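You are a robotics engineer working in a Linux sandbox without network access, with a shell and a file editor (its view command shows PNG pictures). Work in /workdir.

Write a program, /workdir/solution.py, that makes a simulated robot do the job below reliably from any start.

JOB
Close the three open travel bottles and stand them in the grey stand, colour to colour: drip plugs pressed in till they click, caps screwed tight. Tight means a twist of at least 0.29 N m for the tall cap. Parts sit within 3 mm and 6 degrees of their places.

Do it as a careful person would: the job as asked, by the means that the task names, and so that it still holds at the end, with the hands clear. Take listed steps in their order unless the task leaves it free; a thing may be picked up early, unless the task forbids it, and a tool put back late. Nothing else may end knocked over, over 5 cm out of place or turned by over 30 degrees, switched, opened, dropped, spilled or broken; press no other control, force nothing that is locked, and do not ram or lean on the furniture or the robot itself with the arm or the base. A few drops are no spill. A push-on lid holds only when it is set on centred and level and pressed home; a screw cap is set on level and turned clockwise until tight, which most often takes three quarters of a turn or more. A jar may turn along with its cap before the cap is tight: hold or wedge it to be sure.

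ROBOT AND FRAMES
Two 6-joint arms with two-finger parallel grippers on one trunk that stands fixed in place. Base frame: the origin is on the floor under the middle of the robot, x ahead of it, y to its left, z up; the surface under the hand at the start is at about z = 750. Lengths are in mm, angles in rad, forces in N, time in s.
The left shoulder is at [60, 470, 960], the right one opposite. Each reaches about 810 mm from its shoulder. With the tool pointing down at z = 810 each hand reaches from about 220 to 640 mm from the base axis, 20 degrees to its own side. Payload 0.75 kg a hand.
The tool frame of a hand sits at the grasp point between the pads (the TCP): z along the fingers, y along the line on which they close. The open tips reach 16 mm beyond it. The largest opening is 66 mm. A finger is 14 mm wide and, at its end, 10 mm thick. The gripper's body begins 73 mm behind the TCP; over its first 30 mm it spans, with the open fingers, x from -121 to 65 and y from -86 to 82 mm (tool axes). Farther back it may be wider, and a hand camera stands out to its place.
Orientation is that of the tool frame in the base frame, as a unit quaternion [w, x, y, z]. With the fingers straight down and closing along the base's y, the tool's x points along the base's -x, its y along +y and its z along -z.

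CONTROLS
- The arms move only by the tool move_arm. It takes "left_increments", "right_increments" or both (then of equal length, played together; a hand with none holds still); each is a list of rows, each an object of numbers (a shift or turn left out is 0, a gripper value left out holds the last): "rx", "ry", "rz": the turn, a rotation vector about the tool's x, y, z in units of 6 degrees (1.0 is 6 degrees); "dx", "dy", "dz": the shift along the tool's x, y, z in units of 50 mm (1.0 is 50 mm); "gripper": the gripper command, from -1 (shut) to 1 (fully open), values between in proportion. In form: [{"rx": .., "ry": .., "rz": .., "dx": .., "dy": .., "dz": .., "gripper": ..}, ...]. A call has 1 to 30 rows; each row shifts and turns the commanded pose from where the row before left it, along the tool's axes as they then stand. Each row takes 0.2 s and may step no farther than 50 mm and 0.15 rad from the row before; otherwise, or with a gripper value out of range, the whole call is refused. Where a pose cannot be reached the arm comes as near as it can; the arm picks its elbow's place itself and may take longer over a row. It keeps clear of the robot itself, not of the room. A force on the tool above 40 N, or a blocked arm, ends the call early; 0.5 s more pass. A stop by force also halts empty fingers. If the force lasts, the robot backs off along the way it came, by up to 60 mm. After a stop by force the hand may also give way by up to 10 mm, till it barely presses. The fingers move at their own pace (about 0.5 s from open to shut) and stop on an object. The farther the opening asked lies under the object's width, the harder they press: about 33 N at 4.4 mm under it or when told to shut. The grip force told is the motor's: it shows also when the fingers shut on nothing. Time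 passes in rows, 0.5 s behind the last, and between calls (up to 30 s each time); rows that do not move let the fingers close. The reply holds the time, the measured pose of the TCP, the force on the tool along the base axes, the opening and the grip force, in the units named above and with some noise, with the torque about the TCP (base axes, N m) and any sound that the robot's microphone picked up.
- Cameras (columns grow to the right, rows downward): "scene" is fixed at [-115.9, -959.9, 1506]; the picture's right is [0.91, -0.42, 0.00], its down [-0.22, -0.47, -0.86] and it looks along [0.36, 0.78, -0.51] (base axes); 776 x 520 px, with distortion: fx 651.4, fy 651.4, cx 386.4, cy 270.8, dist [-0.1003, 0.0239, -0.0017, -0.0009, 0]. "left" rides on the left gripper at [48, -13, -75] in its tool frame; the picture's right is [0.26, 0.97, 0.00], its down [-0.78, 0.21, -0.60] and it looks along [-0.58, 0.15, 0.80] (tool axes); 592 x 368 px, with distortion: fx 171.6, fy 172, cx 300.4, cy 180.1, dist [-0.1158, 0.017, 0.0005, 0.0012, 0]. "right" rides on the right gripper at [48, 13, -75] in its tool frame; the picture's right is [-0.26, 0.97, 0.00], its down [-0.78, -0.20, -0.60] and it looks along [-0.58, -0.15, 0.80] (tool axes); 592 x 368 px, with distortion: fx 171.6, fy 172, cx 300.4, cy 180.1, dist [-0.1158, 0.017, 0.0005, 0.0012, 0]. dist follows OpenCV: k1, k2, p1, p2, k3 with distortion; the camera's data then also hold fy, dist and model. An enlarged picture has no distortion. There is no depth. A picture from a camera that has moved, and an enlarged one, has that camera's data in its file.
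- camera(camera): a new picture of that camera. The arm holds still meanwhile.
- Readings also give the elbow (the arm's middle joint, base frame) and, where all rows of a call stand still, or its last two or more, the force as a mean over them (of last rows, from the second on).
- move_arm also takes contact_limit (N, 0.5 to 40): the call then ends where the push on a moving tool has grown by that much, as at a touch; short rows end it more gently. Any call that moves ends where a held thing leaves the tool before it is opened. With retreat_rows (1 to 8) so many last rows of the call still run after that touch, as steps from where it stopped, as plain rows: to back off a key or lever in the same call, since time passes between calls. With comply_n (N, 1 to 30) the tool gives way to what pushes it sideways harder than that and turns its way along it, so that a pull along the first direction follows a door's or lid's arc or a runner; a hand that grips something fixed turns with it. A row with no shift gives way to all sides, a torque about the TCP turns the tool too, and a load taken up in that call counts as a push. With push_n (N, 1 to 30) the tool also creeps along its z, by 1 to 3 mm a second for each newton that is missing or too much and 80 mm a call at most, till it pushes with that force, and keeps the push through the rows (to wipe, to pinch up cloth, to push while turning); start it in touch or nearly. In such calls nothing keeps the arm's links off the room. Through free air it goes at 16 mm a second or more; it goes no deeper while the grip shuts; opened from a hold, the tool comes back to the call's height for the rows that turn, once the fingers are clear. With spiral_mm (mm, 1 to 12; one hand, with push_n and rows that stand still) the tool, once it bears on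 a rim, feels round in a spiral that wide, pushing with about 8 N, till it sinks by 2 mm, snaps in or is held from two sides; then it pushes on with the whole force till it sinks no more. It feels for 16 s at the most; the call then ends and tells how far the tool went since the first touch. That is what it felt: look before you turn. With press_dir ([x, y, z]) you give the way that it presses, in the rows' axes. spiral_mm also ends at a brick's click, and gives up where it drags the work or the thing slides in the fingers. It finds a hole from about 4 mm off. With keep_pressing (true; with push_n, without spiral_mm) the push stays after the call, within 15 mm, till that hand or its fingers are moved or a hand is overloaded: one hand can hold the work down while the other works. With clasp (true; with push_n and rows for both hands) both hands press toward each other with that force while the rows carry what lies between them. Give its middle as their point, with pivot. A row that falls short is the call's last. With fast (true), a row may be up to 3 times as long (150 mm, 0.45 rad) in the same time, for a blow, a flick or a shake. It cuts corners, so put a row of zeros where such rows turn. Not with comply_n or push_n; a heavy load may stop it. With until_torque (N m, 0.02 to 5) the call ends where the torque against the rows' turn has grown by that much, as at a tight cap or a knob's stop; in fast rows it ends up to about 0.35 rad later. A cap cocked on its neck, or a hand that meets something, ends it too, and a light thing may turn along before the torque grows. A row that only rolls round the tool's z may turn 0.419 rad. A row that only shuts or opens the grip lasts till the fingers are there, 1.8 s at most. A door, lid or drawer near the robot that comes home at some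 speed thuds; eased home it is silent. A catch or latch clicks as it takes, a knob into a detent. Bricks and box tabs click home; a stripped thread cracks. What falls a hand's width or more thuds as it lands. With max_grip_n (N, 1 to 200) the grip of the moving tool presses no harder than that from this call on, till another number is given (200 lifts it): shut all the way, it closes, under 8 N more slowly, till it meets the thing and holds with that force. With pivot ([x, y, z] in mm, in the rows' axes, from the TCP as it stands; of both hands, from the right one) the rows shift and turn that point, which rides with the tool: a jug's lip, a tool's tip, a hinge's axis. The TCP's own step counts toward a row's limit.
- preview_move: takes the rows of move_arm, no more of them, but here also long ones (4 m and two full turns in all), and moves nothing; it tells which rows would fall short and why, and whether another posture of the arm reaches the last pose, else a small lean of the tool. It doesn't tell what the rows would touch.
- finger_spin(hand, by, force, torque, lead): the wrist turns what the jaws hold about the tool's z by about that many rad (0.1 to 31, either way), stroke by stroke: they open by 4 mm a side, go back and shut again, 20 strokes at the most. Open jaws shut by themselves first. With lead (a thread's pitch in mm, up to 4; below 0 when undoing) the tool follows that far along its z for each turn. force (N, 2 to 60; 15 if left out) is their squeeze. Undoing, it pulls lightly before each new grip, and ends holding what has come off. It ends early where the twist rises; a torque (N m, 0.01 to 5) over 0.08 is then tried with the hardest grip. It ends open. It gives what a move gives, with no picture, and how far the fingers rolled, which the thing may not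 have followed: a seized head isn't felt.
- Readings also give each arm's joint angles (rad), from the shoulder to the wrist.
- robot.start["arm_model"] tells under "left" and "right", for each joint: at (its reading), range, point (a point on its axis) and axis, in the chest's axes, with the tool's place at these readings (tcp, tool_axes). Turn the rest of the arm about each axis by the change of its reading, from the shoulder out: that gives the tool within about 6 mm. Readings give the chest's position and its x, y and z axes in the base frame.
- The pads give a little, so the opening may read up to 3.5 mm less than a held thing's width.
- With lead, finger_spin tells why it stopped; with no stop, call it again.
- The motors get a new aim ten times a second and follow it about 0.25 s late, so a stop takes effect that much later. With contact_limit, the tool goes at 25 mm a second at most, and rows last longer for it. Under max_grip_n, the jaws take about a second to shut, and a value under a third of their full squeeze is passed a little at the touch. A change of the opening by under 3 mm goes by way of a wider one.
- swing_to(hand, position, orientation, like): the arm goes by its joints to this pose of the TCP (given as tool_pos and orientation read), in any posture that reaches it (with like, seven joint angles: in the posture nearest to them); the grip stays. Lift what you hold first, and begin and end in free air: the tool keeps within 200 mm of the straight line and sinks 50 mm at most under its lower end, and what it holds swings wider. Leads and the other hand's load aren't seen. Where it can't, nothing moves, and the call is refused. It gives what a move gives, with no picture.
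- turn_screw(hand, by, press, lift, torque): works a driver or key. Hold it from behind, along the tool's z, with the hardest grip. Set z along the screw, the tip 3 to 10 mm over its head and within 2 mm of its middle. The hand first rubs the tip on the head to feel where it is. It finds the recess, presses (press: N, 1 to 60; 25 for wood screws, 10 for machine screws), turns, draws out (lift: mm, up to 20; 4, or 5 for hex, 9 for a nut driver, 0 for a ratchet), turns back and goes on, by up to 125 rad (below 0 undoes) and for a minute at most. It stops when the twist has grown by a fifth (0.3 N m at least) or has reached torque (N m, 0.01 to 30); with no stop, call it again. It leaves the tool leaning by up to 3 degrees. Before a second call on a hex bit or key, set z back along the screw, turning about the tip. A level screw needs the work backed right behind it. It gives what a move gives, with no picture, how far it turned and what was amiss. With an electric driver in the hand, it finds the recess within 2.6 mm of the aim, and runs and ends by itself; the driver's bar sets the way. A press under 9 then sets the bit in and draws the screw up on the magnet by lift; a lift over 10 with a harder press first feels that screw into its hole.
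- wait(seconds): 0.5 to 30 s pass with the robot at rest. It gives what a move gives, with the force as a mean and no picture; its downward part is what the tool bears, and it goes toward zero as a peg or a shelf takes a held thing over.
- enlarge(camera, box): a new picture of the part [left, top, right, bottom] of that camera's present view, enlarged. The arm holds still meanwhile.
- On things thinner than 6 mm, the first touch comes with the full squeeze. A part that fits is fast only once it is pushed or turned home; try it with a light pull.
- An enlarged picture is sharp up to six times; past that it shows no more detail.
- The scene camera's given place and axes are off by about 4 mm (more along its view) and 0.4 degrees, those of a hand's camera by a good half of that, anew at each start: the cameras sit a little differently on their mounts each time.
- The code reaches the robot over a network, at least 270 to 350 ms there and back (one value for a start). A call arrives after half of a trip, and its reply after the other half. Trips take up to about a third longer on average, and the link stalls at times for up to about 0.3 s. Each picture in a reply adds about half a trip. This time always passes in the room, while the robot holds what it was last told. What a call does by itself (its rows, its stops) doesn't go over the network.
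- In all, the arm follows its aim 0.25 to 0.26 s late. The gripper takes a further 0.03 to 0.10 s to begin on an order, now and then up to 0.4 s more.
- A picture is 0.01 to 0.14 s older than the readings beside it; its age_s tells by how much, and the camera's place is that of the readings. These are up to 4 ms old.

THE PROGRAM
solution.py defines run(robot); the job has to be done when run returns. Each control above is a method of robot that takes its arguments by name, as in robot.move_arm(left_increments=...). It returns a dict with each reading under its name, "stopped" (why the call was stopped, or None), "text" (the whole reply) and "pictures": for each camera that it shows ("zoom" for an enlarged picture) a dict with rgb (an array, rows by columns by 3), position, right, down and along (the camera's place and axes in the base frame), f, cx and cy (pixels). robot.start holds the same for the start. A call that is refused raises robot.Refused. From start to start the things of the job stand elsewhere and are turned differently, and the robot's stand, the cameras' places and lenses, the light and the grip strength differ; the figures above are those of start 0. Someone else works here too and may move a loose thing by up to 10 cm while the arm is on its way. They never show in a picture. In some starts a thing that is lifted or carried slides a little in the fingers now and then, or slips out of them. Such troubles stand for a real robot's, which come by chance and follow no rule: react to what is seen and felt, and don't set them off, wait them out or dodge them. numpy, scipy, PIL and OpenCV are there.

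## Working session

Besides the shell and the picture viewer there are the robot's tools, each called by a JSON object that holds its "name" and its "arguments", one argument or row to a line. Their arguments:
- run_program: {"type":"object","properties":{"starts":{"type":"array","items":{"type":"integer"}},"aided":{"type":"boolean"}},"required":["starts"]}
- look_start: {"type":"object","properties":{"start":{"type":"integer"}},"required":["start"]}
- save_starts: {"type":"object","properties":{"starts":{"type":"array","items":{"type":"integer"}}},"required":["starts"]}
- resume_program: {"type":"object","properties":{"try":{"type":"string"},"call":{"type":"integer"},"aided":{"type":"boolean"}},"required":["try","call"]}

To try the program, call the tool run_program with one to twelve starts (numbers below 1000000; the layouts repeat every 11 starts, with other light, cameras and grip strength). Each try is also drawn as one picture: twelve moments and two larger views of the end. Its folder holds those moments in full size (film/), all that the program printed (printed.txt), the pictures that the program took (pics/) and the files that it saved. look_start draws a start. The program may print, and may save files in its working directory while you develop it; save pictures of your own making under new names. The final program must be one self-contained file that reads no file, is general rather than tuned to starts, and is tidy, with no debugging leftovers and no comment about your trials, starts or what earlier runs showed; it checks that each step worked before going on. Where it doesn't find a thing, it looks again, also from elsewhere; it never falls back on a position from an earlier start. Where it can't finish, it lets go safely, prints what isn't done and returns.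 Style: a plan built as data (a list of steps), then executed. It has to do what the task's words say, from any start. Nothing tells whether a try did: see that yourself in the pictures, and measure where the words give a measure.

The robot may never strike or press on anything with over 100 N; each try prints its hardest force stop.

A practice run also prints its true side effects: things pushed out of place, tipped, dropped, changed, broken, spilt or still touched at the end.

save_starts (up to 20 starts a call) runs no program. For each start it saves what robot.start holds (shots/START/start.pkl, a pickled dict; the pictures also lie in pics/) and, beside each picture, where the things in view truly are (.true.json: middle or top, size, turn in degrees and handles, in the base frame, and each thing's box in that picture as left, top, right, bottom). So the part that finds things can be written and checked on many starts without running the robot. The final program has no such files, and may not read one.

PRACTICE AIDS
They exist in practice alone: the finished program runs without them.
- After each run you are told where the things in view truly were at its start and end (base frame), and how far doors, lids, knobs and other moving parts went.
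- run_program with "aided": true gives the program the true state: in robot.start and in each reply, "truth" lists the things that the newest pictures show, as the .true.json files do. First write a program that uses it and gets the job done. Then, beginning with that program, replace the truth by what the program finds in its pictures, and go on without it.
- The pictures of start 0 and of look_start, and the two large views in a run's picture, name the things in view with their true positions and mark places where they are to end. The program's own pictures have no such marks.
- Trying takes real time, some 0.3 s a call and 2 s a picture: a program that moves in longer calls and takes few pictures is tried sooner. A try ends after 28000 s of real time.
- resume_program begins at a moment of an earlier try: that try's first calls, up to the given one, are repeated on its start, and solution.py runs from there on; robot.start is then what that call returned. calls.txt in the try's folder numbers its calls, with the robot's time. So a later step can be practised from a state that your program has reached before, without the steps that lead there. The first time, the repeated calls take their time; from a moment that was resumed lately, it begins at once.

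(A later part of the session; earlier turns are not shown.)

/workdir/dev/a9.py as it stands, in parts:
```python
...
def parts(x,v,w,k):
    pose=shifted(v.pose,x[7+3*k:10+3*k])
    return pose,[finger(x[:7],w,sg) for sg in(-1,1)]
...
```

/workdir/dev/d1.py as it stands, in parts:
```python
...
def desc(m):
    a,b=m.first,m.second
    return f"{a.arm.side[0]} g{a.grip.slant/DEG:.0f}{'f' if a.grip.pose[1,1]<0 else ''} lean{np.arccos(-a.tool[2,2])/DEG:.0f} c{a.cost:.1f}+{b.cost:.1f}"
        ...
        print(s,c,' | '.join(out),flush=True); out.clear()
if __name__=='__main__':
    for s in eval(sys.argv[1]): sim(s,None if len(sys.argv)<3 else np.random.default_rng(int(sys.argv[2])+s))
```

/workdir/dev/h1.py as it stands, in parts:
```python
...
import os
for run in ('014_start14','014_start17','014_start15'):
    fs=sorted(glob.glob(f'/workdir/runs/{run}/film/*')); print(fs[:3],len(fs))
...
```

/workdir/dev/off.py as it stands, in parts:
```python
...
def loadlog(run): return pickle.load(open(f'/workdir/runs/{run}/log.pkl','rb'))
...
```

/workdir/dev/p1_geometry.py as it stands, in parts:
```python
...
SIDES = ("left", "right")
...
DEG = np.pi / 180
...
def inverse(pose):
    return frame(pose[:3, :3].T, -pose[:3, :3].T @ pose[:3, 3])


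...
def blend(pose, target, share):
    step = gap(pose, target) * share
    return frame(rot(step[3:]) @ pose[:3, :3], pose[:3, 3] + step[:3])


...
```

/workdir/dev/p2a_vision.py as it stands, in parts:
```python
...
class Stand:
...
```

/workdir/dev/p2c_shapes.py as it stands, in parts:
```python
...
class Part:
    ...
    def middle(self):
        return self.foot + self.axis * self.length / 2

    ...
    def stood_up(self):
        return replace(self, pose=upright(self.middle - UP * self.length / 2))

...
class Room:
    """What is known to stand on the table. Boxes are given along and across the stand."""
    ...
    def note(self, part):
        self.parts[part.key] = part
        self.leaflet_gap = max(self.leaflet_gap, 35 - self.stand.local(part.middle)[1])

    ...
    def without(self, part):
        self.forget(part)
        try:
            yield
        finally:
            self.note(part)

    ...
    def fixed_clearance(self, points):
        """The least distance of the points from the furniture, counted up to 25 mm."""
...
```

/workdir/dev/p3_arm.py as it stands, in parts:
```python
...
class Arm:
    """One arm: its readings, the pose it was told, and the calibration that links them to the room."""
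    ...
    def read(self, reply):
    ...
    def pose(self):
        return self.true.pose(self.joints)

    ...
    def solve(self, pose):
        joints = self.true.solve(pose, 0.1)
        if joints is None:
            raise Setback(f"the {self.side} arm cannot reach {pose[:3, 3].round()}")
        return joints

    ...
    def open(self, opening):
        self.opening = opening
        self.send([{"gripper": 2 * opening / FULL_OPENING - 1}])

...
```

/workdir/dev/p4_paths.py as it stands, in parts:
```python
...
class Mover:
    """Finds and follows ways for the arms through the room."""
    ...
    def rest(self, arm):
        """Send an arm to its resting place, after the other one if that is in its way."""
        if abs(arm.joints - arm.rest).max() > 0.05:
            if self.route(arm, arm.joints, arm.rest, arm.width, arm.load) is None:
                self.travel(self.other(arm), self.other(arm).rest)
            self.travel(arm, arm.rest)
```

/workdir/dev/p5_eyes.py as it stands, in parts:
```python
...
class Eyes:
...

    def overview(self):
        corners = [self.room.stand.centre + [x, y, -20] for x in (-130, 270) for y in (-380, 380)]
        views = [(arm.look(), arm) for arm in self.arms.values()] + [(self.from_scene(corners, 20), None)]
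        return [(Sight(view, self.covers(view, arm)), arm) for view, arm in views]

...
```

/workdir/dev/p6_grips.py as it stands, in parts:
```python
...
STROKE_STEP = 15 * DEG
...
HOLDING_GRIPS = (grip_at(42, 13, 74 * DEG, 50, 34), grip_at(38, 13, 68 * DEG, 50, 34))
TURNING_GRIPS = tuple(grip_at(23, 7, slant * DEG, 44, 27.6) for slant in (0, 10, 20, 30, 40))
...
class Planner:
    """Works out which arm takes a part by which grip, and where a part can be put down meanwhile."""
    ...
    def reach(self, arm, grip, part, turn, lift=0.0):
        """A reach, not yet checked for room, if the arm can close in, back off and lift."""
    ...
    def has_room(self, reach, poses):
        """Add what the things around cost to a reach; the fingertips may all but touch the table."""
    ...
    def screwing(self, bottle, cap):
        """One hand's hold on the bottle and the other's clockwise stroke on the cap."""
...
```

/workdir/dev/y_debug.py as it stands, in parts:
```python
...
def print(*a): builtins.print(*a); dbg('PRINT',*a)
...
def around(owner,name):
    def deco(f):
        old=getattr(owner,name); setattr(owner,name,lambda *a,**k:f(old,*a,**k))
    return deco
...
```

```bash
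cd /workdir/dev && cat > h4.py <<'E'
exec(open('d1.py').read().split("def sim")[0])
def state(run,call):
    L=loadlog(run); o=[e for e in L if e['tag']=='overview' and e['sights'][0]['view']['call']<=call][-1]
    room=Room(Stand(*o['stand'])); room.surveyed=True
    for p in o['parts']: room.note(Part(*p))
    arms={k:Arm(r,k) for k in SIDES}
    for side,a in arms.items():
        e=[e for e in L if e['tag']=='follow' and e['side']==side][-1]
        z=[l for l in open(f'/workdir/runs/{run}/debug.txt') if f'{side} n ' in l and 'zero' in l][0]
        a.true.zero=np.array(z.split('zero [')[1].split(']')[0].split(),float)/1000
        vs=[s['view'] for e in L if e['tag']=='overview' for s in [e['sights'][SIDES.index(side)]]]
        v=vs[0]; q=a.told.solve(v['told']@inverse(a.told_mount),0.1); a.true.base=v['tool']@inverse(a.true.pose(q))@a.true.base
        a.joints=a.rest.copy()
    return room,arms,Planner(Mover(arms,room))
if __name__=='__main__':
  for run,call,c in(('014_start15',285,'green'),('014_start17',585,'blue')):
    room,arms,P=state(run,call)
    print(run,[a.true.shoulder for a in arms.values()],arms['left'].true.upper,arms['left'].true.fore,arms['left'].true.hand)
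    for p in room.parts.values(): print('  ',p,p.middle.round(),round(p.tilt/DEG))
    b,cap=room.parts['bottle',c],room.parts['cap',c]
    for a in arms.values():
        for g in HOLDING_GRIPS:
            with room.without(b):
                for k in range(24):
                    x=P.reach(a,g,b.stood_up(),k*STROKE_STEP)
                    if x: print(a.side,round(g.slant/DEG),k,P.has_room(x,[x.above,blend(x.above,x.tool,.5),x.tool]),round(room.fixed_clearance(x.points),1),[str(p) for p in x.blockers],round(x.cost,1))
        print(a.side,[sorted(P.around(a,g,cap.stood_up())) for g in TURNING_GRIPS])
    try: print(desc(P.screwing(b,cap)))
    except Setback as e: print(e)
E
python3 h4.py
```

```text
014_start15 [array([ 77.17, 503.38, 959.35]), array([  59.09, -438.15,  959.21])] 305.81141247507423 300.02843198603694 199.74526277236214
   the blue bottle [455. 186. 796.] 0
   the blue cap [378. 140. 766.] 0
   the blue plug [ 530. -377.  762.] 0
   the pink plug [640.  27. 762.] 0
   the pink cap [336. -84. 764.] 89
   the pink bottle [654. -73. 796.] 0
   the green bottle [ 457. -149.  808.] 0
   the green plug [ 457. -149.  858.] 0
   the green cap [ 458. -149.  860.] 0
left [[], [], [], [], []]
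right 74 0 True 9.5 [] 0.3
right 74 1 True 9.4 [] 0.1
right 74 2 True 9.2 [] 0.0
right 74 3 True 9.2 [] 0.0
right 74 4 True 9.2 [] 0.1
right 74 5 True 9.0 [] 0.3
right 74 7 True 9.2 [] 0.8
right 74 8 True 9.2 [] 0.7
right 74 21 True 9.2 [] 0.7
right 74 22 True 9.2 [] 1.8
right 74 23 True 9.2 [] 1.1
right 68 0 True 8.3 [] 0.3
right 68 1 True 8.3 [] 0.1
right 68 2 True 8.3 [] 0.0
right 68 3 True 8.3 [] 0.0
right 68 4 True 8.3 [] 0.1
right 68 5 True 8.3 [] 0.4
right 68 6 True 8.3 [] 1.0
right 68 7 True 8.3 [] 0.8
right 68 8 True 8.3 [] 0.6
right 68 9 True 8.3 [] 0.8
right 68 20 False -2.0 [] 0.6
right 68 21 True 8.3 [] 0.6
right 68 22 True 8.3 [] 1.1
right [[0, 1, 2, 3, 4, 5, 6, 7, 8, 9, 10, 11, 12, 13, 15, 16, 17, 18, 19, 20, 21, 22, 23], [0, 1, 2, 3, 4, 5, 6, 7, 8, 9, 10, 11, 12, 13, 15, 16, 17, 18, 19, 20, 21, 22, 23], [0, 1, 2, 3, 4, 5, 6, 7, 8, 9, 10, 11, 12, 13, 15, 16, 17, 18, 19, 20, 21, 22, 23], [0, 1, 2, 3, 4, 5, 6, 7, 8, 9, 10, 11, 18, 19, 20, 21, 22, 23], [0, 1, 2, 3, 4, 5, 6, 7, 8, 9, 10, 19, 20, 21, 22, 23]]
the two hands find no room together at the green bottle
014_start17 [array([ 41.25, 473.51, 959.36]), array([  43.22, -468.47,  955.63])] 305.81141247507423 300.02843198603694 199.74526277236214
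   the pink bottle [514. 279. 802.] 0
   the pink cap [277.  83. 766.] 0
   the pink plug [560.  -9. 759.] 25
   the green bottle [450. 301. 802.] 0
   the green cap [ 531. -151.  766.] 0
   the green plug [543. 125. 762.] 1
   the blue bottle [388. 200. 808.] 0
   the blue plug [388. 198. 858.] 0
   the blue cap [388. 198. 860.] 1
left 74 0 True 10.3 [] 0.3
left 74 2 True 9.2 [] 0.8
left 74 3 True 9.2 [] 1.2
left 74 4 False -4.7 [] 0.6
left 74 15 True 9.2 ['the pink bottle', 'the green bottle'] 10.6
left 74 16 True 9.2 ['the pink bottle', 'the green bottle'] 10.7
left 74 17 True 9.2 ['the pink bottle', 'the green bottle'] 10.9
left 74 19 True 9.2 ['the green bottle'] 5.3
left 74 20 True 9.2 [] 0.4
left 74 21 True 9.2 [] 0.0
left 74 22 True 9.2 [] 0.0
left 74 23 True 10.6 [] 0.1
left 68 0 True 8.3 [] 0.4
left 68 2 True 8.3 [] 0.8
left 68 3 True 8.3 [] 0.7
left 68 4 False -3.2 [] 0.6
left 68 14 True 8.3 ['the pink bottle', 'the green bottle'] 10.7
left 68 15 True 8.3 ['the pink bottle', 'the green bottle'] 10.6
left 68 16 True 8.3 ['the pink bottle', 'the green bottle'] 10.7
left 68 17 True 8.3 ['the pink bottle', 'the green bottle'] 10.8
left 68 19 True 8.3 ['the green bottle'] 5.3
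left 68 20 True 8.3 [] 0.5
left 68 21 True 8.3 [] 0.0
left 68 22 True 8.3 [] 0.0
left 68 23 True 8.3 [] 0.2
left [[0, 1, 2, 3, 4, 5, 6, 7, 8, 10, 11, 12, 13, 14, 15, 16, 17, 18, 19, 20, 21, 22, 23], [0, 1, 2, 3, 4, 5, 6, 7, 8, 11, 12, 13, 14, 15, 16, 17, 18, 19, 20, 21, 22, 23], [0, 1, 2, 3, 4, 5, 6, 7, 8, 11, 12, 13, 14, 15, 16, 17, 18, 19, 20, 21, 22, 23], [0, 1, 2, 3, 4, 5, 6, 7, 8, 11, 12, 13, 14, 15, 16, 17, 18, 19, 20, 21, 22, 23], [0, 1, 2, 3, 4, 5, 6, 7, 12, 13, 14, 15, 16, 17, 18, 19, 20, 21, 22, 23]]
right 74 4 True 9.2 [] 1.0
right [[], [], [], [], []]
r g74 lean74 c1.0+0.1
```

```bash
cd /workdir/dev; ls -la; wc -l p*.py; cat build.sh; cat sub.py; cat p1_geometry.py
```

```text
total 444
drwxr-xr-x 3 agent agent  4096 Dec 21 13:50 .
drwxr-xr-x 8 agent agent  4096 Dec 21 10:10 ..
-rw-r--r-- 1 agent agent   691 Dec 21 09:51 a1.py
-rw-r--r-- 1 agent agent   391 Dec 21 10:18 a10.py
-rw-r--r-- 1 agent agent   200 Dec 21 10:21 a11.py
-rw-r--r-- 1 agent agent  1738 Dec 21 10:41 a12.py
-rw-r--r-- 1 agent agent  1704 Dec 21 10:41 a13.py
-rw-r--r-- 1 agent agent  1117 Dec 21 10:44 a14.py
-rw-r--r-- 1 agent agent   290 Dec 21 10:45 a15.py
-rw-r--r-- 1 agent agent   552 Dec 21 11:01 a16.py
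-rw-r--r-- 1 agent agent  1229 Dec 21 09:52 a2.py
-rw-r--r-- 1 agent agent   930 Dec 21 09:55 a3.py
-rw-r--r-- 1 agent agent  1523 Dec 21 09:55 a4.py
-rw-r--r-- 1 agent agent   813 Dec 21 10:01 a5.py
-rw-r--r-- 1 agent agent   260 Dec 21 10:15 a6.py
-rw-r--r-- 1 agent agent   585 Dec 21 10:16 a7.py
-rw-r--r-- 1 agent agent  1417 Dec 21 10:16 a8.py
-rw-r--r-- 1 agent agent  1936 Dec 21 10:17 a9.py
-rw-r--r-- 1 agent agent  2134 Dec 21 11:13 b1.py
-rw-r--r-- 1 agent agent  3870 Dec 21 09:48 base0.py
-rwxr-xr-x 1 agent agent   128 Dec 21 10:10 build.sh
-rw-r--r-- 1 agent agent   525 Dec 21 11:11 c1.py
-rw-r--r-- 1 agent agent   450 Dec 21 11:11 c2.py
-rw-r--r-- 1 agent agent   642 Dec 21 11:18 c3.py
-rw-r--r-- 1 agent agent 15190 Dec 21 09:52 cal0.pkl
-rw-r--r-- 1 agent agent 11216 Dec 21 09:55 cal_004_start1.pkl
-rw-r--r-- 1 agent agent 11797 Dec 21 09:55 cal_004_start16.pkl
-rw-r--r-- 1 agent agent 11216 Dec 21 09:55 cal_004_start2.pkl
-rw-r--r-- 1 agent agent 11215 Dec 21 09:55 cal_004_start9.pkl
-rw-r--r-- 1 agent agent  3822 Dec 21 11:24 d1.py
-rw-r--r-- 1 agent agent   234 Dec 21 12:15 e1.py
-rw-r--r-- 1 agent agent   830 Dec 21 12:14 e2.py
-rw-r--r-- 1 agent agent  1555 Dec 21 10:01 e3.py
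-rw-r--r-- 1 agent agent  1481 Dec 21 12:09 e4.py
-rw-r--r-- 1 agent agent  1767 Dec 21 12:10 e5.py
-rw-r--r-- 1 agent agent   713 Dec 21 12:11 e6.py
-rw-r--r-- 1 agent agent  1033 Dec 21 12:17 e7.py
-rw-r--r-- 1 agent agent  1531 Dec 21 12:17 e8.py
-rw-r--r-- 1 agent agent   568 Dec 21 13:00 f1.py
-rw-r--r-- 1 agent agent  1294 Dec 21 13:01 f2.py
-rw-r--r-- 1 agent agent   416 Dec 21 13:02 f3.py
-rw-r--r-- 1 agent agent   881 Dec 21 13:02 f4.py
-rw-r--r-- 1 agent agent   329 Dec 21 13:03 f5.py
-rw-r--r-- 1 agent agent  5064 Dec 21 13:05 g1.py
-rw-r--r-- 1 agent agent   403 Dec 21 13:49 h1.py
-rw-r--r-- 1 agent agent   661 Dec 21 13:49 h2.py
-rw-r--r-- 1 agent agent   389 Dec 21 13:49 h3.py
-rw-r--r-- 1 agent agent  1853 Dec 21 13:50 h4.py
-rw-r--r-- 1 agent agent  1204 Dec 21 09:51 kin0.py
-rw-r--r-- 1 agent agent  2787 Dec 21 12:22 o1.txt
-rw-r--r-- 1 agent agent  2422 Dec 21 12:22 o2.txt
-rw-r--r-- 1 agent agent  1908 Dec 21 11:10 off.py
drwxr-xr-x 2 agent agent  4096 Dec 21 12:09 old
-rw-r--r-- 1 agent agent  6285 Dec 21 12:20 p1_geometry.py
-rw-r--r-- 1 agent agent 10358 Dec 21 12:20 p2a_vision.py
-rw-r--r-- 1 agent agent  3511 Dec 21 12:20 p2b_outline.py
-rw-r--r-- 1 agent agent  9058 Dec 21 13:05 p2c_shapes.py
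-rw-r--r-- 1 agent agent 12181 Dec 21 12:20 p2d_parts.py
-rw-r--r-- 1 agent agent 13820 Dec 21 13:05 p3_arm.py
-rw-r--r-- 1 agent agent  5712 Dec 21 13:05 p4_paths.py
-rw-r--r-- 1 agent agent 15348 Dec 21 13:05 p5_eyes.py
-rw-r--r-- 1 agent agent 13458 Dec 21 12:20 p6_grips.py
-rw-r--r-- 1 agent agent 10764 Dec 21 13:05 p7_handling.py
-rw-r--r-- 1 agent agent  6785 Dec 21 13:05 p8_job.py
-rw-r--r-- 1 agent agent   397 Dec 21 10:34 sh.py
-rw-r--r-- 1 agent agent   271 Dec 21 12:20 sub.py
-rw-r--r-- 1 agent agent   695 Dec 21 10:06 t1.py
-rw-r--r-- 1 agent agent   732 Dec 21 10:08 t2.py
-rw-r--r-- 1 agent agent  3455 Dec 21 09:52 vis0.py
-rw-r--r-- 1 agent agent  1053 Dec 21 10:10 x1.py
-rw-r--r-- 1 agent agent  3872 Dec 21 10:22 x2.py
-rw-r--r-- 1 agent agent  4570 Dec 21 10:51 x3.py
-rw-r--r-- 1 agent agent   485 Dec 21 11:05 x4.py
-rw-r--r-- 1 agent agent  1307 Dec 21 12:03 x5.py
-rw-r--r-- 1 agent agent  4783 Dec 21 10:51 x_common.py
-rw-r--r-- 1 agent agent  7192 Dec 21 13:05 y_debug.py
   192 p1_geometry.py
   227 p2a_vision.py
    75 p2b_outline.py
   237 p2c_shapes.py
   244 p2d_parts.py
   294 p3_arm.py
   127 p4_paths.py
   292 p5_eyes.py
   267 p6_grips.py
   247 p7_handling.py
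   170 p8_job.py
  2372 total
#!/bin/bash
cd /workdir/dev; cat p[0-9]*.py "$@" > ../solution.py; python3 -m py_compile ../solution.py && wc -l ../solution.py
def sub(fn,*pairs):
    s=open(fn).read()
    for a,b in pairs:
        if isinstance(a,tuple):
            i=s.index(a[0]); j=s.index(a[1],i) if a[1] else len(s); s=s[:i]+b+s[j:]
        else:
            assert a in s,(fn,a); s=s.replace(a,b)
    open(fn,'w').write(s)
"""Close three travel bottles (drip plug, then screw cap) and stand them in their stand.

Lengths are in mm, angles in rad and poses are 4 x 4 matrices, unless a name says otherwise.
"""
import copy
import itertools
from collections import Counter
from contextlib import contextmanager
from dataclasses import dataclass, replace
from functools import lru_cache

import cv2
import numpy as np
from scipy.ndimage import map_coordinates
from scipy.optimize import least_squares
from scipy.spatial import ConvexHull
from scipy.spatial.transform import Rotation

SIDES = ("left", "right")
COLOURS = ("blue", "pink", "green")
UP = np.array([0.0, 0.0, 1.0])
DEG = np.pi / 180

TABLE_Z = 750.0
BOARD_Z = 756.0
STAND_Z = 782.0
HOLE_OFFSET = {"blue": 60.0, "pink": 0.0, "green": -60.0}
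RING_RADII = (19.0, 25.0)


class Setback(Exception):
    """A step did not work out; it may be tried again from what is seen then."""


# ---------------------------------------------------------------- geometry

def norm(vector):
    return float(np.linalg.norm(vector))


def unit(vectors):
    vectors = np.asarray(vectors, float)
    return vectors / np.maximum(np.linalg.norm(vectors, axis=-1, keepdims=True), 1e-9)


def rot(vector):
    return cv2.Rodrigues(np.asarray(vector, float))[0]


def rot_y(angle):
    c, s = np.cos(angle), np.sin(angle)
    return np.array([[c, 0, s], [0, 1, 0], [-s, 0, c]])


def rot_z(angle):
    c, s = np.cos(angle), np.sin(angle)
    return np.array([[c, -s, 0], [s, c, 0], [0, 0, 1]])


def turn_of(matrix):
    return Rotation.from_matrix(matrix[:3, :3]).as_rotvec()


def angle_between(a, b):
    return float(np.arctan2(norm(np.cross(a, b)), np.dot(a, b)))


def turn_onto(a, b):
    """The smallest rotation that takes direction a to direction b."""
    return rot(unit(np.cross(a, b)) * angle_between(a, b))


def wrap(angle):
    return (angle + np.pi) % (2 * np.pi) - np.pi


def bearing(vector):
    return float(np.arctan2(vector[1], vector[0]))


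def level(angle):
    return np.array([np.cos(angle), np.sin(angle), 0.0])


def across(axis):
    """Two unit vectors square to an axis and to each other."""
    first = unit(np.cross(axis, [1, 0, 0] if abs(axis[0]) < 0.8 else [0, 1, 0]))
    return first, np.cross(axis, first)


def frame(rotation, position):
    pose = np.eye(4)
    pose[:3, :3], pose[:3, 3] = rotation, position
    return pose


def inverse(pose):
    return frame(pose[:3, :3].T, -pose[:3, :3].T @ pose[:3, 3])


def carry(pose, points):
    return np.asarray(points) @ pose[:3, :3].T + pose[:3, 3]


def shifted(pose, shift):
    return frame(pose[:3, :3], pose[:3, 3] + shift)


def nudge(six):
    """A small pose change given as a shift and a rotation vector."""
    return frame(rot(six[3:]), six[:3])


def gap(pose, target):
    """Shift and rotation vector from one pose to another, in the axes they are given in."""
    return np.r_[target[:3, 3] - pose[:3, 3], turn_of(target[:3, :3] @ pose[:3, :3].T)]


def blend(pose, target, share):
    step = gap(pose, target) * share
    return frame(rot(step[3:]) @ pose[:3, :3], pose[:3, 3] + step[:3])


def hand_axes(heading, lean=0.0, roll=0.0):
    """Tool axes with the fingers down, swung by `lean` toward `heading`, then rolled."""
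    return rot_z(heading) @ rot_y(np.pi - lean) @ rot_z(roll)


# ---------------------------------------------------------------- kinematics

class Chain:
    """Closed-form kinematics of one arm, built from the robot's own description of it."""

    JOINTS = [0, 1, 3, 4, 5, 6]

    def __init__(self, model, chest):
        at = np.array(model["at"])[self.JOINTS]
        points = np.array(model["point"])[self.JOINTS]
        upper = points[2] - points[1]
        self.limits = np.array(model["range"])[self.JOINTS]
        self.sign = np.sign(model["axis"][0][2])
        self.upper = norm(upper)
        self.fore = norm(points[4] - points[2])
        self.hand = norm(model["tcp"] - points[4])
        self.kink = np.arccos(upper[2] / self.upper) - at[1]
        self.base = chest @ frame(np.eye(3), points[1])
        self.zero = np.zeros(6)
        self.twist = np.eye(3)
        axes = chest[:3, :3] @ np.array(model["tool_axes"]).T
        self.twist = rot_z(turn_of(self.pose(at)[:3, :3].T @ axes)[2])

    @property
    def shoulder(self):
        return self.base[:3, 3]

    def links(self, joints):
        """The elbow, the wrist and the tool's pose."""
        q = joints + self.zero
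        plane = self.base[:3, :3] @ rot_z(self.sign * q[0])
        elbow = self.shoulder + plane @ rot_y(q[1] + self.kink)[:, 2] * self.upper
        fore = plane @ rot_y(q[1] + q[2])
        wrist = elbow + fore[:, 2] * self.fore
        tool = fore @ rot_z(self.sign * q[3]) @ rot_y(q[4]) @ rot_z(self.sign * q[5]) @ self.twist
        return elbow, wrist, frame(tool, wrist + tool[:, 2] * self.hand)

    def pose(self, joints):
        return self.links(joints)[2]

    def jacobian(self, joints):
        here = self.pose(joints)
        return np.array([gap(here, self.pose(joints + step)) / 1e-4 for step in np.eye(6) * 1e-4]).T

    def solve(self, pose, least_bend=0.2):
        """Joints for a pose with the elbow up and the forearm unflipped, or None."""
        local = inverse(self.base) @ pose
        wrist = local[:3, 3] - local[:3, 2] * self.hand
        cosine = (wrist @ wrist - self.upper ** 2 - self.fore ** 2) / (2 * self.upper * self.fore)
        if not -0.8 < cosine < np.cos(least_bend):
            return None
        bend = np.arccos(cosine)
        heading = bearing(wrist)
        lean = np.arctan2(np.hypot(*wrist[:2]), wrist[2]) - np.arctan2(
            self.fore * np.sin(bend), self.upper + self.fore * cosine)
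        rest = (rot_z(heading) @ rot_y(lean + bend)).T @ local[:3, :3] @ self.twist.T
        swivel = (np.arctan2(rest[1, 2], rest[0, 2]) + np.pi / 2) % np.pi - np.pi / 2
        rest = rot_z(-swivel) @ rest
        pitch = np.arctan2(rest[0, 2], rest[2, 2])
        roll = np.arctan2(rest[1, 0], rest[1, 1])
        q = np.array([self.sign * heading, lean - self.kink, bend + self.kink,
                      self.sign * swivel, pitch, self.sign * roll]) - self.zero
        inside = (q > self.limits[:, 0] + 0.04) & (q < self.limits[:, 1] - 0.04)
        return q if inside.all() else None
```

```bash
cd /workdir/dev; cat p2c_shapes.py; cat p3_arm.py
```

```text
# ---------------------------------------------------------------- shapes of the parts and the hands

# Each part is a stack of convex pieces, given by heights over its foot and radii.
PROFILES = {
    "bottle": (((0, 17.5), (68, 17.5), (78, 11.3)), ((78, 11.3), (92, 11.3))),
    "plug": (((0, 8.4), (1.1, 9.15), (8, 9.15)), ((8, 11.15), (9.5, 11.15)), ((9.5, 6.5), (18.5, 6.5), (23, 2.6))),
    "cap": (((0, 14.45), (31.3, 14.45), (32.8, 13.15)),),
}
RIMS = {"bottle": (), "plug": ((1, 9.5, 11.15), (2, 23, 2.6)), "cap": ((0, 32.8, 13.15),)}
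SEAT_DEPTH = {"bottle": 20.0, "plug": 8.0, "cap": 12.5}
BAND = (39.3, 59.3, 17.55)
MOUTH = (91.2, 11.1)
HOLE_FLOOR_Z = 762.0
SEAT_HEIGHT = {"bottle": 0.0, "plug": 84.0, "cap": 81.0}
THREAD_DEPTH = 3.8


@lru_cache(None)
def solids_of(kind, count=36):
    return [np.concatenate([circle(count) * radius + UP * height for height, radius in piece])
            for piece in PROFILES[kind]]


@dataclass(eq=False)
class Part:
    kind: str
    colour: str
    pose: np.ndarray

    def __str__(self):
        return f"the {self.colour} {self.kind}"

    @property
    def key(self):
        return self.kind, self.colour

    @property
    def length(self):
        return PROFILES[self.kind][-1][-1][0]

    @property
    def foot(self):
        return self.pose[:3, 3]

    @property
    def axis(self):
        return self.pose[:3, 2]

    @property
    def middle(self):
        return self.foot + self.axis * self.length / 2

    @property
    def tilt(self):
        return angle_between(self.axis, UP)

    @property
    def rise(self):
        """How far the foot is above the height that it has in its place."""
        return self.foot[2] - HOLE_FLOOR_Z - SEAT_HEIGHT[self.kind]

    def points(self):
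        return carry(self.pose, np.concatenate(solids_of(self.kind, 12)))

    def moved(self, change):
        return replace(self, pose=change @ self.pose)

    def shifted(self, shift):
        return replace(self, pose=shifted(self.pose, shift))

    def set_on(self, floor):
        return self.shifted(UP * (floor - self.points()[:, 2].min()))

    def stood_up(self):
        return replace(self, pose=upright(self.middle - UP * self.length / 2))

    def turned_over(self):
        return replace(self, pose=self.pose @ frame(rot_y(np.pi), UP * self.length))

    def distance(self, points):
        offset = points - self.foot
        height = offset @ self.axis
        radius = np.sqrt(np.maximum((offset ** 2).sum(1) - height ** 2, 0))
        return np.min([beyond(radius - max(r for _, r in piece),
                              np.maximum(piece[0][0] - height, height - piece[-1][0]))
                       for piece in PROFILES[self.kind]], 0)


def upright(foot):
    return frame(np.eye(3), foot)


def beyond(*excesses):
    """Distance from a box or a cylinder, from how far a point lies beyond each of its bounds."""
    excesses = np.array(excesses)
    return np.sqrt((np.maximum(excesses, 0) ** 2).sum(0)) + np.minimum(excesses.max(0), 0)


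def block(xs, ys, zs):
    return np.array(list(itertools.product(xs, ys, zs)), float)


def skin_of(corners, spacing):
    """Points all over the surface of a convex solid."""
    hull = ConvexHull(corners)
    points = [corners]
    for a, b, c in corners[hull.simplices]:
        count = int(max(norm(b - a), norm(c - a), norm(c - b)) / spacing * 2) + 1
        points.append([a + (b - a) * i / count + (c - a) * j / count
                       for i in range(count + 1) for j in range(count + 1 - i)])
    points = np.concatenate(points)
    first = np.unique(np.round(points / spacing), axis=0, return_index=True)[1]
    return np.r_[corners, points[first]]


@lru_cache(None)
class Hand:
    """The shape of a gripper at one opening, in the tool's frame."""

    FINGER = ((TIP_Z, 5.2, 2.5), (-20, 17.5, 18), (-50, 26, 28), (-73, 26, 36))
    CAMERA_BOX = ((-102, -88), (-121, -103), (-114, -118), (-72, -140), (-30, -140), (-30, -100))

    def __init__(self, side, opening):
        eye_y = -13 if side == "left" else 13
        fingers = [np.array([[TIP_X + x * breadth, way * (opening / 2 + y), z]
                             for z, breadth, thickness in self.FINGER
                             for x in (-1, 1) for y in (0, thickness)]) for way in (-1, 1)]
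        body = [block((-32, 32), (-84, 82), (-73, -110)),
                np.r_[circle(8) * 14 + [52, eye_y, -76], circle(8) * 14 + [52, eye_y, -90],
                      [[52, eye_y, -68]], block([30], (eye_y - 8, eye_y + 8), (-80, -105))],
                np.array([[x, y, z] for x, z in self.CAMERA_BOX for y in (-26, 26)], float),
                np.r_[circle(8) * 35 - UP * 110, circle(8) * 35 - UP * 225]]
        self.faces = [np.unique(ConvexHull(piece).equations.round(4), axis=0) for piece in fingers + body]
        self.skin = np.concatenate([skin_of(piece, 8.0) for piece in fingers]
                                   + [skin_of(piece, 14.0) for piece in body])

    def distance(self, pose, points):
        local = carry(inverse(pose), points)
        return np.min([(local @ face[:, :3].T + face[:, 3]).max(1) for face in self.faces], 0)


# ---------------------------------------------------------------- the room

class Room:
    """What is known to stand on the table. Boxes are given along and across the stand."""

    BOARD = ((-220, 200), (-160, 90), BOARD_Z)
    BOXES = (BOARD, ((-95, 95), (-31, 31), STAND_Z), ((-104, 104), (-40, 40), 767.0),
             ((-1000, -400), (-400, 150), 875.0), ((400, 1000), (-400, 150), 790.0))
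    RING_HOLDERS = ((-136, 5), (-183, -34), (-183, 46))
    LEAFLET_GAP, LEAFLET_SLOPE = 228.0, 0.35

    def __init__(self, stand):
        self.stand = stand
        self.parts = {}
        self.surveyed = False
        self.leaflet_gap = self.LEAFLET_GAP

    def note(self, part):
        self.parts[part.key] = part
        self.leaflet_gap = max(self.leaflet_gap, 35 - self.stand.local(part.middle)[1])

    def forget(self, part):
        self.parts.pop(part.key, None)

    @contextmanager
    def without(self, part):
        self.forget(part)
        try:
            yield
        finally:
            self.note(part)

    def level_at(self, point):
        along, sideways, _ = self.stand.local(point)
        (a0, a1), (s0, s1), top = self.BOARD
        return top if a0 < along < a1 and s0 < sideways < s1 else TABLE_Z

    def is_flat(self, point, radius):
        return len({self.level_at(point + way * radius) for way in circle(8)}) == 1

    def is_loose(self, part):
        along, sideways, _ = self.stand.local(part.middle)
        return abs(along) > 95 or abs(sideways) > 31

    def seat(self, kind, colour):
        """A part as it sits when it has been put in its place."""
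        foot = np.r_[self.stand.hole(colour)[:2], HOLE_FLOOR_Z]
        bottle = self.parts.get(("bottle", colour))
        if kind != "bottle" and bottle is not None and not self.is_loose(bottle):
            foot[:2] = bottle.middle[:2]
        return Part(kind, colour, upright(foot + UP * SEAT_HEIGHT[kind]))

    def is_in_line(self, part):
        """Whether a part stands upright over its hole."""
        return norm((part.foot - self.stand.hole(part.colour))[:2]) < 6.5 and part.tilt < 6 * DEG

    def is_in_neck(self, plug):
        offset = norm((plug.foot - self.seat(*plug.key).foot)[:2])
        return offset < 9 and plug.tilt < 25 * DEG and -7 < plug.rise < 12

    def is_seated(self, part):
        return self.is_in_line(part) and -7 < part.rise < (2.5 if part.kind == "plug" else 4.5)

    def is_closed(self, colour):
        return any(part.colour == colour and part.kind != "bottle" and not self.is_loose(part)
                   for part in self.parts.values())

    def fixed_clearance(self, points):
        """The least distance of the points from the furniture, counted up to 25 mm."""
        along, sideways, _ = self.stand.local(points).T
        z = points[:, 2]
        floor = TABLE_Z if self.surveyed else 860.0
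        least = min(25.0, z.min() - floor, (self.leaflet_gap + self.LEAFLET_SLOPE * (z - TABLE_Z) + sideways).min())
        for (a0, a1), (s0, s1), top in self.BOXES:
            low = z < top + 25
            if low.any():
                a, s = along[low], sideways[low]
                least = min(least, beyond(np.maximum(a0 - a, a - a1), np.maximum(s0 - s, s - s1), z[low] - top).min())
        low = z < 780
        for a, s in self.RING_HOLDERS if low.any() else ():
            least = min(least, beyond(np.hypot(along[low] - a, sideways[low] - s) - 13, z[low] - 766).min())
        return least

    def gaps(self, points):
        """The distances of the points from the parts near them."""
        gaps = {}
        for part in self.parts.values():
            near = points[(abs(points - part.middle) < part.length / 2 + 30).all(1)]
            if len(near):
                gaps[part] = part.distance(near).min()
        return gaps

    def clearance(self, points):
        return min([self.fixed_clearance(points), *self.gaps(points).values()])


# ---------------------------------------------------------------- one arm

FULL_OPENING = 66.0
JOINT_STIFFNESS = np.array([65.0, 235.0, 190.0, 25.0, 100.0, 25.0]) * 1000
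JOINT_TOLERANCE = np.array([0.4, 0.4, 0.6, 1.5, 1.2, 3.0]) / 1000
ROWS_TILL_DRIFT = 200


class Arm:
    """One arm: its readings, the pose it was told, and the calibration that links them to the room."""

    def __init__(self, robot, side):
        self.robot, self.side = robot, side
        start = robot.start
        chest = frame(np.array(start["chest axes"]).T, start["chest position"])
        self.told = Chain(start["arm_model"][side], chest)
        self.true = Chain(start["arm_model"][side], chest)
        self.lens = View(start["pictures"][side])
        self.heard = ""
        self.read(start)
        self.told_mount = inverse(self.told.pose(self.joints)) @ self.lens.told
        self.mount = self.told_mount
        self.aim = self.joints.copy()
        self.way = np.zeros(6)
        self.trim = np.zeros((2, 6))
        self.sightings = []
        self.in_step, self.rows_played = False, 0
        self.load = self.origin = self.retreat = None
        self.opening = FULL_OPENING
        self.rest = self.told.solve(frame(hand_axes(0), self.told.shoulder * [1, 1, 0] + [290, 0, 1030]))

    # readings

    def read(self, reply):
        self.reply = reply
        self.heard += str(reply.get("heard") or "")
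        w, x, y, z = reply[f"{self.side}_orientation"]
        pose = frame(Rotation.from_quat([x, y, z, w]).as_matrix(), reply[f"{self.side}_tool_pos"])
        joints = np.array(reply[f"{self.side}_joint angles"])[Chain.JOINTS]
        self.joints = self.refined(joints, pose, 8e-4)
        self.width = reply[f"{self.side}_width"]
        self.force = np.array(reply[f"{self.side}_wrist_force"], float)
        self.moment = np.array(reply[f"{self.side}_moment"], float)

    def refined(self, joints, pose, turn_noise):
        weight = 1 / np.repeat([0.1, turn_noise], 3)
        slope = np.r_[self.told.jacobian(joints) * weight[:, None], np.eye(6) / 5e-4]
        error = np.r_[gap(self.told.pose(joints), pose) * weight, np.zeros(6)]
        return joints + np.linalg.lstsq(slope, error, rcond=None)[0]

    @property
    def pose(self):
        return self.true.pose(self.joints)

    @property
    def carried(self):
        return self.load.moved(self.pose)

    def holds_load(self):
        return self.load is not None and self.width > self.origin.grip.width - 4

    def heard_click(self):
        return "snap" in self.heard or "click" in self.heard

    def heading_to(self, point):
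        return bearing(point - self.true.shoulder)

    def distance_to(self, point):
        return norm((point - self.true.shoulder)[:2])

    def solve(self, pose):
        joints = self.true.solve(pose, 0.1)
        if joints is None:
            raise Setback(f"the {self.side} arm cannot reach {pose[:3, 3].round()}")
        return joints

    # pictures

    def look(self, points=None, margin=0.0):
        """A picture from the hand, enlarged to the points and so many millimetres around them."""
        self.lens.pose = self.pose @ self.mount
        view = take_picture(self.robot, self.side, self.lens, points, margin)
        view.joints = self.refined(self.joints, view.told @ inverse(self.told_mount), 2e-4)
        self.place(view)
        return view

    def place(self, view):
        view.tool = self.true.pose(view.joints)
        view.pose = view.tool @ self.mount

    def sight_stand(self, view, stand):
        """Keep what a picture of the stand tells of the camera's true pose."""
        seen, score = spot_stand(view, stand.centre, 70)
        starts = [view.pose] * (len(self.sightings) > 2) + [stand_as_seen(stand, seen) @ view.pose] * (score > 0.3)
        fits = [fit_to_stand(view, stand, start, [30] * 3 + [0.1] * 3) for start in starts]
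        pose, curvature, share = max(fits, key=lambda fit: fit[2], default=(None, None, 0))
        if share < 0.5:
            return False
        spread = np.linalg.inv(curvature + np.eye(6) * 1e-6) + np.diag([0.4] * 3 + [0.003] * 3) ** 2
        weight = np.linalg.cholesky(np.linalg.inv(spread)).T
        self.sightings.append((view.joints, pose, stand.centre, weight))
        return True

    def calibrate(self, mount_shift=None):
        """Fit the joints' zeros, the base and the camera's mount to the sightings of the stand."""
        prior = np.array([0.02] * 3 + [0.035] * 3 + [20, 20, 5, 0.015, 0.015, 0.05] + [2.5] * 3 + [0.005] * 3)
        expected = np.zeros(len(prior))
        if mount_shift is not None:
            expected[12:15], prior[12:15] = mount_shift, 0.3

        def adopt(x):
            self.true.zero = x[:6]
            self.true.base = self.told.base @ nudge(x[6:12])
            self.mount = shifted(self.told_mount @ nudge(np.r_[0, 0, 0, x[15:]]), x[12:15])

        def misfit(scaled):
            adopt(expected + scaled * prior)
            errors = [scaled]
            for joints, pose, centre, weight in self.sightings:
                change = self.true.pose(joints) @ self.mount @ inverse(pose)
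                errors.append(weight @ np.r_[carry(change, centre) - centre, turn_of(change)])
            return np.concatenate(errors)

        fit = least_squares(misfit, np.zeros(len(prior)), loss="soft_l1", f_scale=2.5)
        errors = np.linalg.norm(misfit(fit.x)[len(prior):].reshape(-1, 6), axis=1)
        if len(errors) > 4 and errors.max() > 6:
            del self.sightings[errors.argmax()]
            return self.calibrate(mount_shift)
        return errors

    # motion

    def lead(self, joints, way):
        """How far the aim has to lie ahead of each joint, against weight and friction."""
        elbow, wrist, tool = self.told.links(joints)
        outward = unit((wrist - self.told.shoulder) * [1, 1, 0])
        arm, fore, hand = ((b - a) @ outward for a, b in
                           ((self.told.shoulder, wrist), (elbow, wrist), (wrist, tool[:3, 3])))
        sag = np.array([0, 0.039 * arm + 0.012 * hand, 0.036 * fore + 0.01 * hand, 0, 0.022 * hand, 0])
        drag = np.array([4.5, 2 + 0.56 * sag[1], 7.0, 2.0, 2.5, 5.5])
        trim = self.trim.mean(0) + way * (self.trim[0] - self.trim[1]) / 2
        return (way * drag - sag) / 1000 + trim

    def aims_for(self, path):
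        """The aims that lead the joints along a path, with the slack taken up first."""
        aims, previous = [], self.joints
        for joints in path:
            step = joints - previous
            moving = abs(step) > JOINT_TOLERANCE
            way = np.where(moving, np.sign(step), self.way)
            if not aims and (way != self.way).any():
                slack = previous + self.lead(previous, np.where(way != self.way, 0.6 * way, way))
                aims.append(np.where(way != self.way, slack, self.aim))
            self.way, previous = way, np.where(moving, joints, previous)
            aims.append(joints + self.lead(joints, way))
        return aims

    def rows_for(self, aims):
        rows, pose = [], self.told.pose(self.aim)
        for aim in aims:
            target = self.told.pose(aim)
            step = gap(pose, target)
            count = int(max(norm(step[:3]) / 48, norm(step[3:]) / 0.147)) + 1
            start = pose
            for k in range(1, count + 1):
                after = blend(start, target, k / count)
                local = inverse(pose) @ after
                values = np.r_[local[:3, 3] / 50, turn_of(local) / (6 * DEG)]
                rows.append(dict(zip(("dx", "dy", "dz", "rx", "ry", "rz"), map(float, values))))
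                pose = after
            self.aim = aim
        return rows

    def send(self, rows, **options):
        """Play rows; a call that ends early leaves the told pose unknown."""
        self.rows_played += len(rows)
        for first in range(0, len(rows), 30):
            self.read(self.robot.move_arm(**{f"{self.side}_increments": rows[first:first + 30]}, **options))
            if self.reply["stopped"]:
                self.in_step = False
                return False
        return True

    def swing(self, joints):
        """Go by the joints, which makes the told pose known again. The robot refuses this close to things."""
        way = np.where(abs(joints - self.joints) > 2e-3, np.sign(joints - self.joints), 0)
        aim = joints + self.lead(joints, way)
        pose = self.told.pose(aim)
        x, y, z, w = Rotation.from_matrix(pose[:3, :3]).as_quat()
        try:
            self.read(self.robot.swing_to(hand=self.side, position=pose[:3, 3].tolist(),
                                          orientation=[w, x, y, z], like=np.insert(aim, 2, 0).tolist()))
        except self.robot.Refused:
            return False
        self.aim, self.way, self.in_step, self.rows_played = aim, way, not self.reply["stopped"], 0
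        if not self.in_step:
            raise Setback(f"the {self.side} arm was stopped: {self.reply['stopped']}")
        return True

    def follow(self, path, learn=0.5, push=0.0):
        """Follow joints, pushing down with a force; in free air, learn from the error that is left."""
        if not self.in_step and not self.swing(self.joints):
            self.way, self.in_step, self.rows_played = np.zeros(6), True, ROWS_TILL_DRIFT
            self.aim = self.joints + self.lead(self.joints, self.way)
        moving = abs(path[-1] - self.joints) > JOINT_TOLERANCE
        aims = np.array(self.aims_for(path)) - self.told.jacobian(path[-1])[2] * push / JOINT_STIFFNESS
        if not self.send(self.rows_for(aims)):
            raise Setback(f"the {self.side} arm was stopped: {self.reply['stopped']}")
        error = np.clip(path[-1] - self.joints, -0.005, 0.005) * moving
        self.trim = np.clip(self.trim + learn * error * [self.way > 0, self.way < 0], -0.012, 0.012)

    def line(self, pose, speed=120.0):
        """The joint path of a straight move, eased at both ends."""
        here = self.pose
        step = gap(here, pose)
        count = int(max(norm(step[:3]) / speed, norm(step[3:]) / 0.55) / 0.2 * 1.25) + 2
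        shares = np.arange(1, count + 1) / count
        shares = shares - np.sin(2 * np.pi * shares) / (2 * np.pi) * 0.35
        return [self.solve(blend(here, pose, share)) for share in shares]

    def go(self, pose, speed=120.0, learn=0.5):
        self.follow(self.line(pose, speed), learn)

    def inch(self, pose, point, learn=0.6):
        """A small step that brings a point of the tool exactly to where the pose has it.

        The big joints have wide slack, so where they would have to turn back the wrist stands in.
        """
        joints = self.solve(pose)
        slope = self.true.jacobian(joints)
        slope = np.r_[slope[:3] + np.cross(slope[3:].T, pose[:3, :3] @ point).T, slope[3:] * 25]
        back = (joints - self.joints) * self.way < 0
        for held in ([0] + [k for k in (1, 2) if back[k]], [0]):
            change = np.zeros(6)
            change[held] = (self.joints - joints)[held]
            change[change == 0] = np.linalg.lstsq(slope[:, change == 0], -slope @ change, rcond=None)[0]
            error = slope @ change
            if abs(change).max() < 0.04 and norm(error[:3]) < 0.2 and norm(error[3:]) < 0.5:
                joints, self.way[0] = joints + change, 0
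                break
        self.follow([(self.joints + joints) / 2, joints], learn)

    def glide(self, leg):
        """Follow joints, eased at both ends."""
        shares = np.linspace(0, 1, int(len(leg) * 0.8) + 3)[1:]
        places = (shares - np.sin(2 * np.pi * shares) / (2 * np.pi) * 0.3) * (len(leg) - 1)
        if len(leg) > 1:
            self.follow(np.array([np.interp(places, np.arange(len(leg)), q) for q in leg.T]).T)

    def run_leg(self, leg):
        """Follow a leg of a route and tell whether that worked; only a swing gets past a straight wrist."""
        leg = np.array(leg)
        straight = np.flatnonzero(abs(leg[:, 4]) < 0.3)
        if len(straight):
            first, last = max(straight[0] - 1, 0), min(straight[-1] + 1, len(leg) - 1)
            self.glide(leg[:first + 1])
            swung = self.swing(leg[last])
            if not swung and leg[first:, 4].min() < 0.1 and leg[first:, 4].max() > -0.1:
                return False
            leg = leg[last if swung else first:]
        self.glide(leg)
        if abs(self.joints - leg[-1]).max() > 0.06 or self.rows_played > ROWS_TILL_DRIFT:
            self.swing(leg[-1])
        return abs(self.joints - leg[-1]).max() < 0.2

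    def relax(self):
        """Stop pushing and twisting, so that the hand stays put when it lets go."""
        if self.in_step:
            self.way = np.zeros(6)
            self.send(self.rows_for([self.joints + self.lead(self.joints, self.way)] * 2))

    def open(self, opening):
        self.opening = opening
        self.send([{"gripper": 2 * opening / FULL_OPENING - 1}])

    def shut(self):
        self.send([{"gripper": -1.0}, {}])


def take_picture(robot, camera, lens, points=None, margin=0.0):
    if points is not None:
        around = np.r_[np.eye(3), -np.eye(3)] * margin
        pixels = lens.project(np.reshape(points, (-1, 1, 3)) + around).reshape(-1, 2)
        low, high = pixels.min(0), pixels.max(0)
        half = np.maximum((high - low) / 2, lens.size / 12)
        middle = np.clip((low + high) / 2, np.minimum(half, lens.size / 2),
                         np.maximum(lens.size - half, lens.size / 2))
        box = np.r_[np.maximum(middle - half, 0), np.minimum(middle + half, lens.size)]
        if (half < 0.42 * lens.size).all():
            reply = robot.enlarge(camera=camera, box=[int(round(v)) for v in box])
            return View(reply["pictures"]["zoom"])
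    return View(robot.camera(camera=camera)["pictures"][camera])
```

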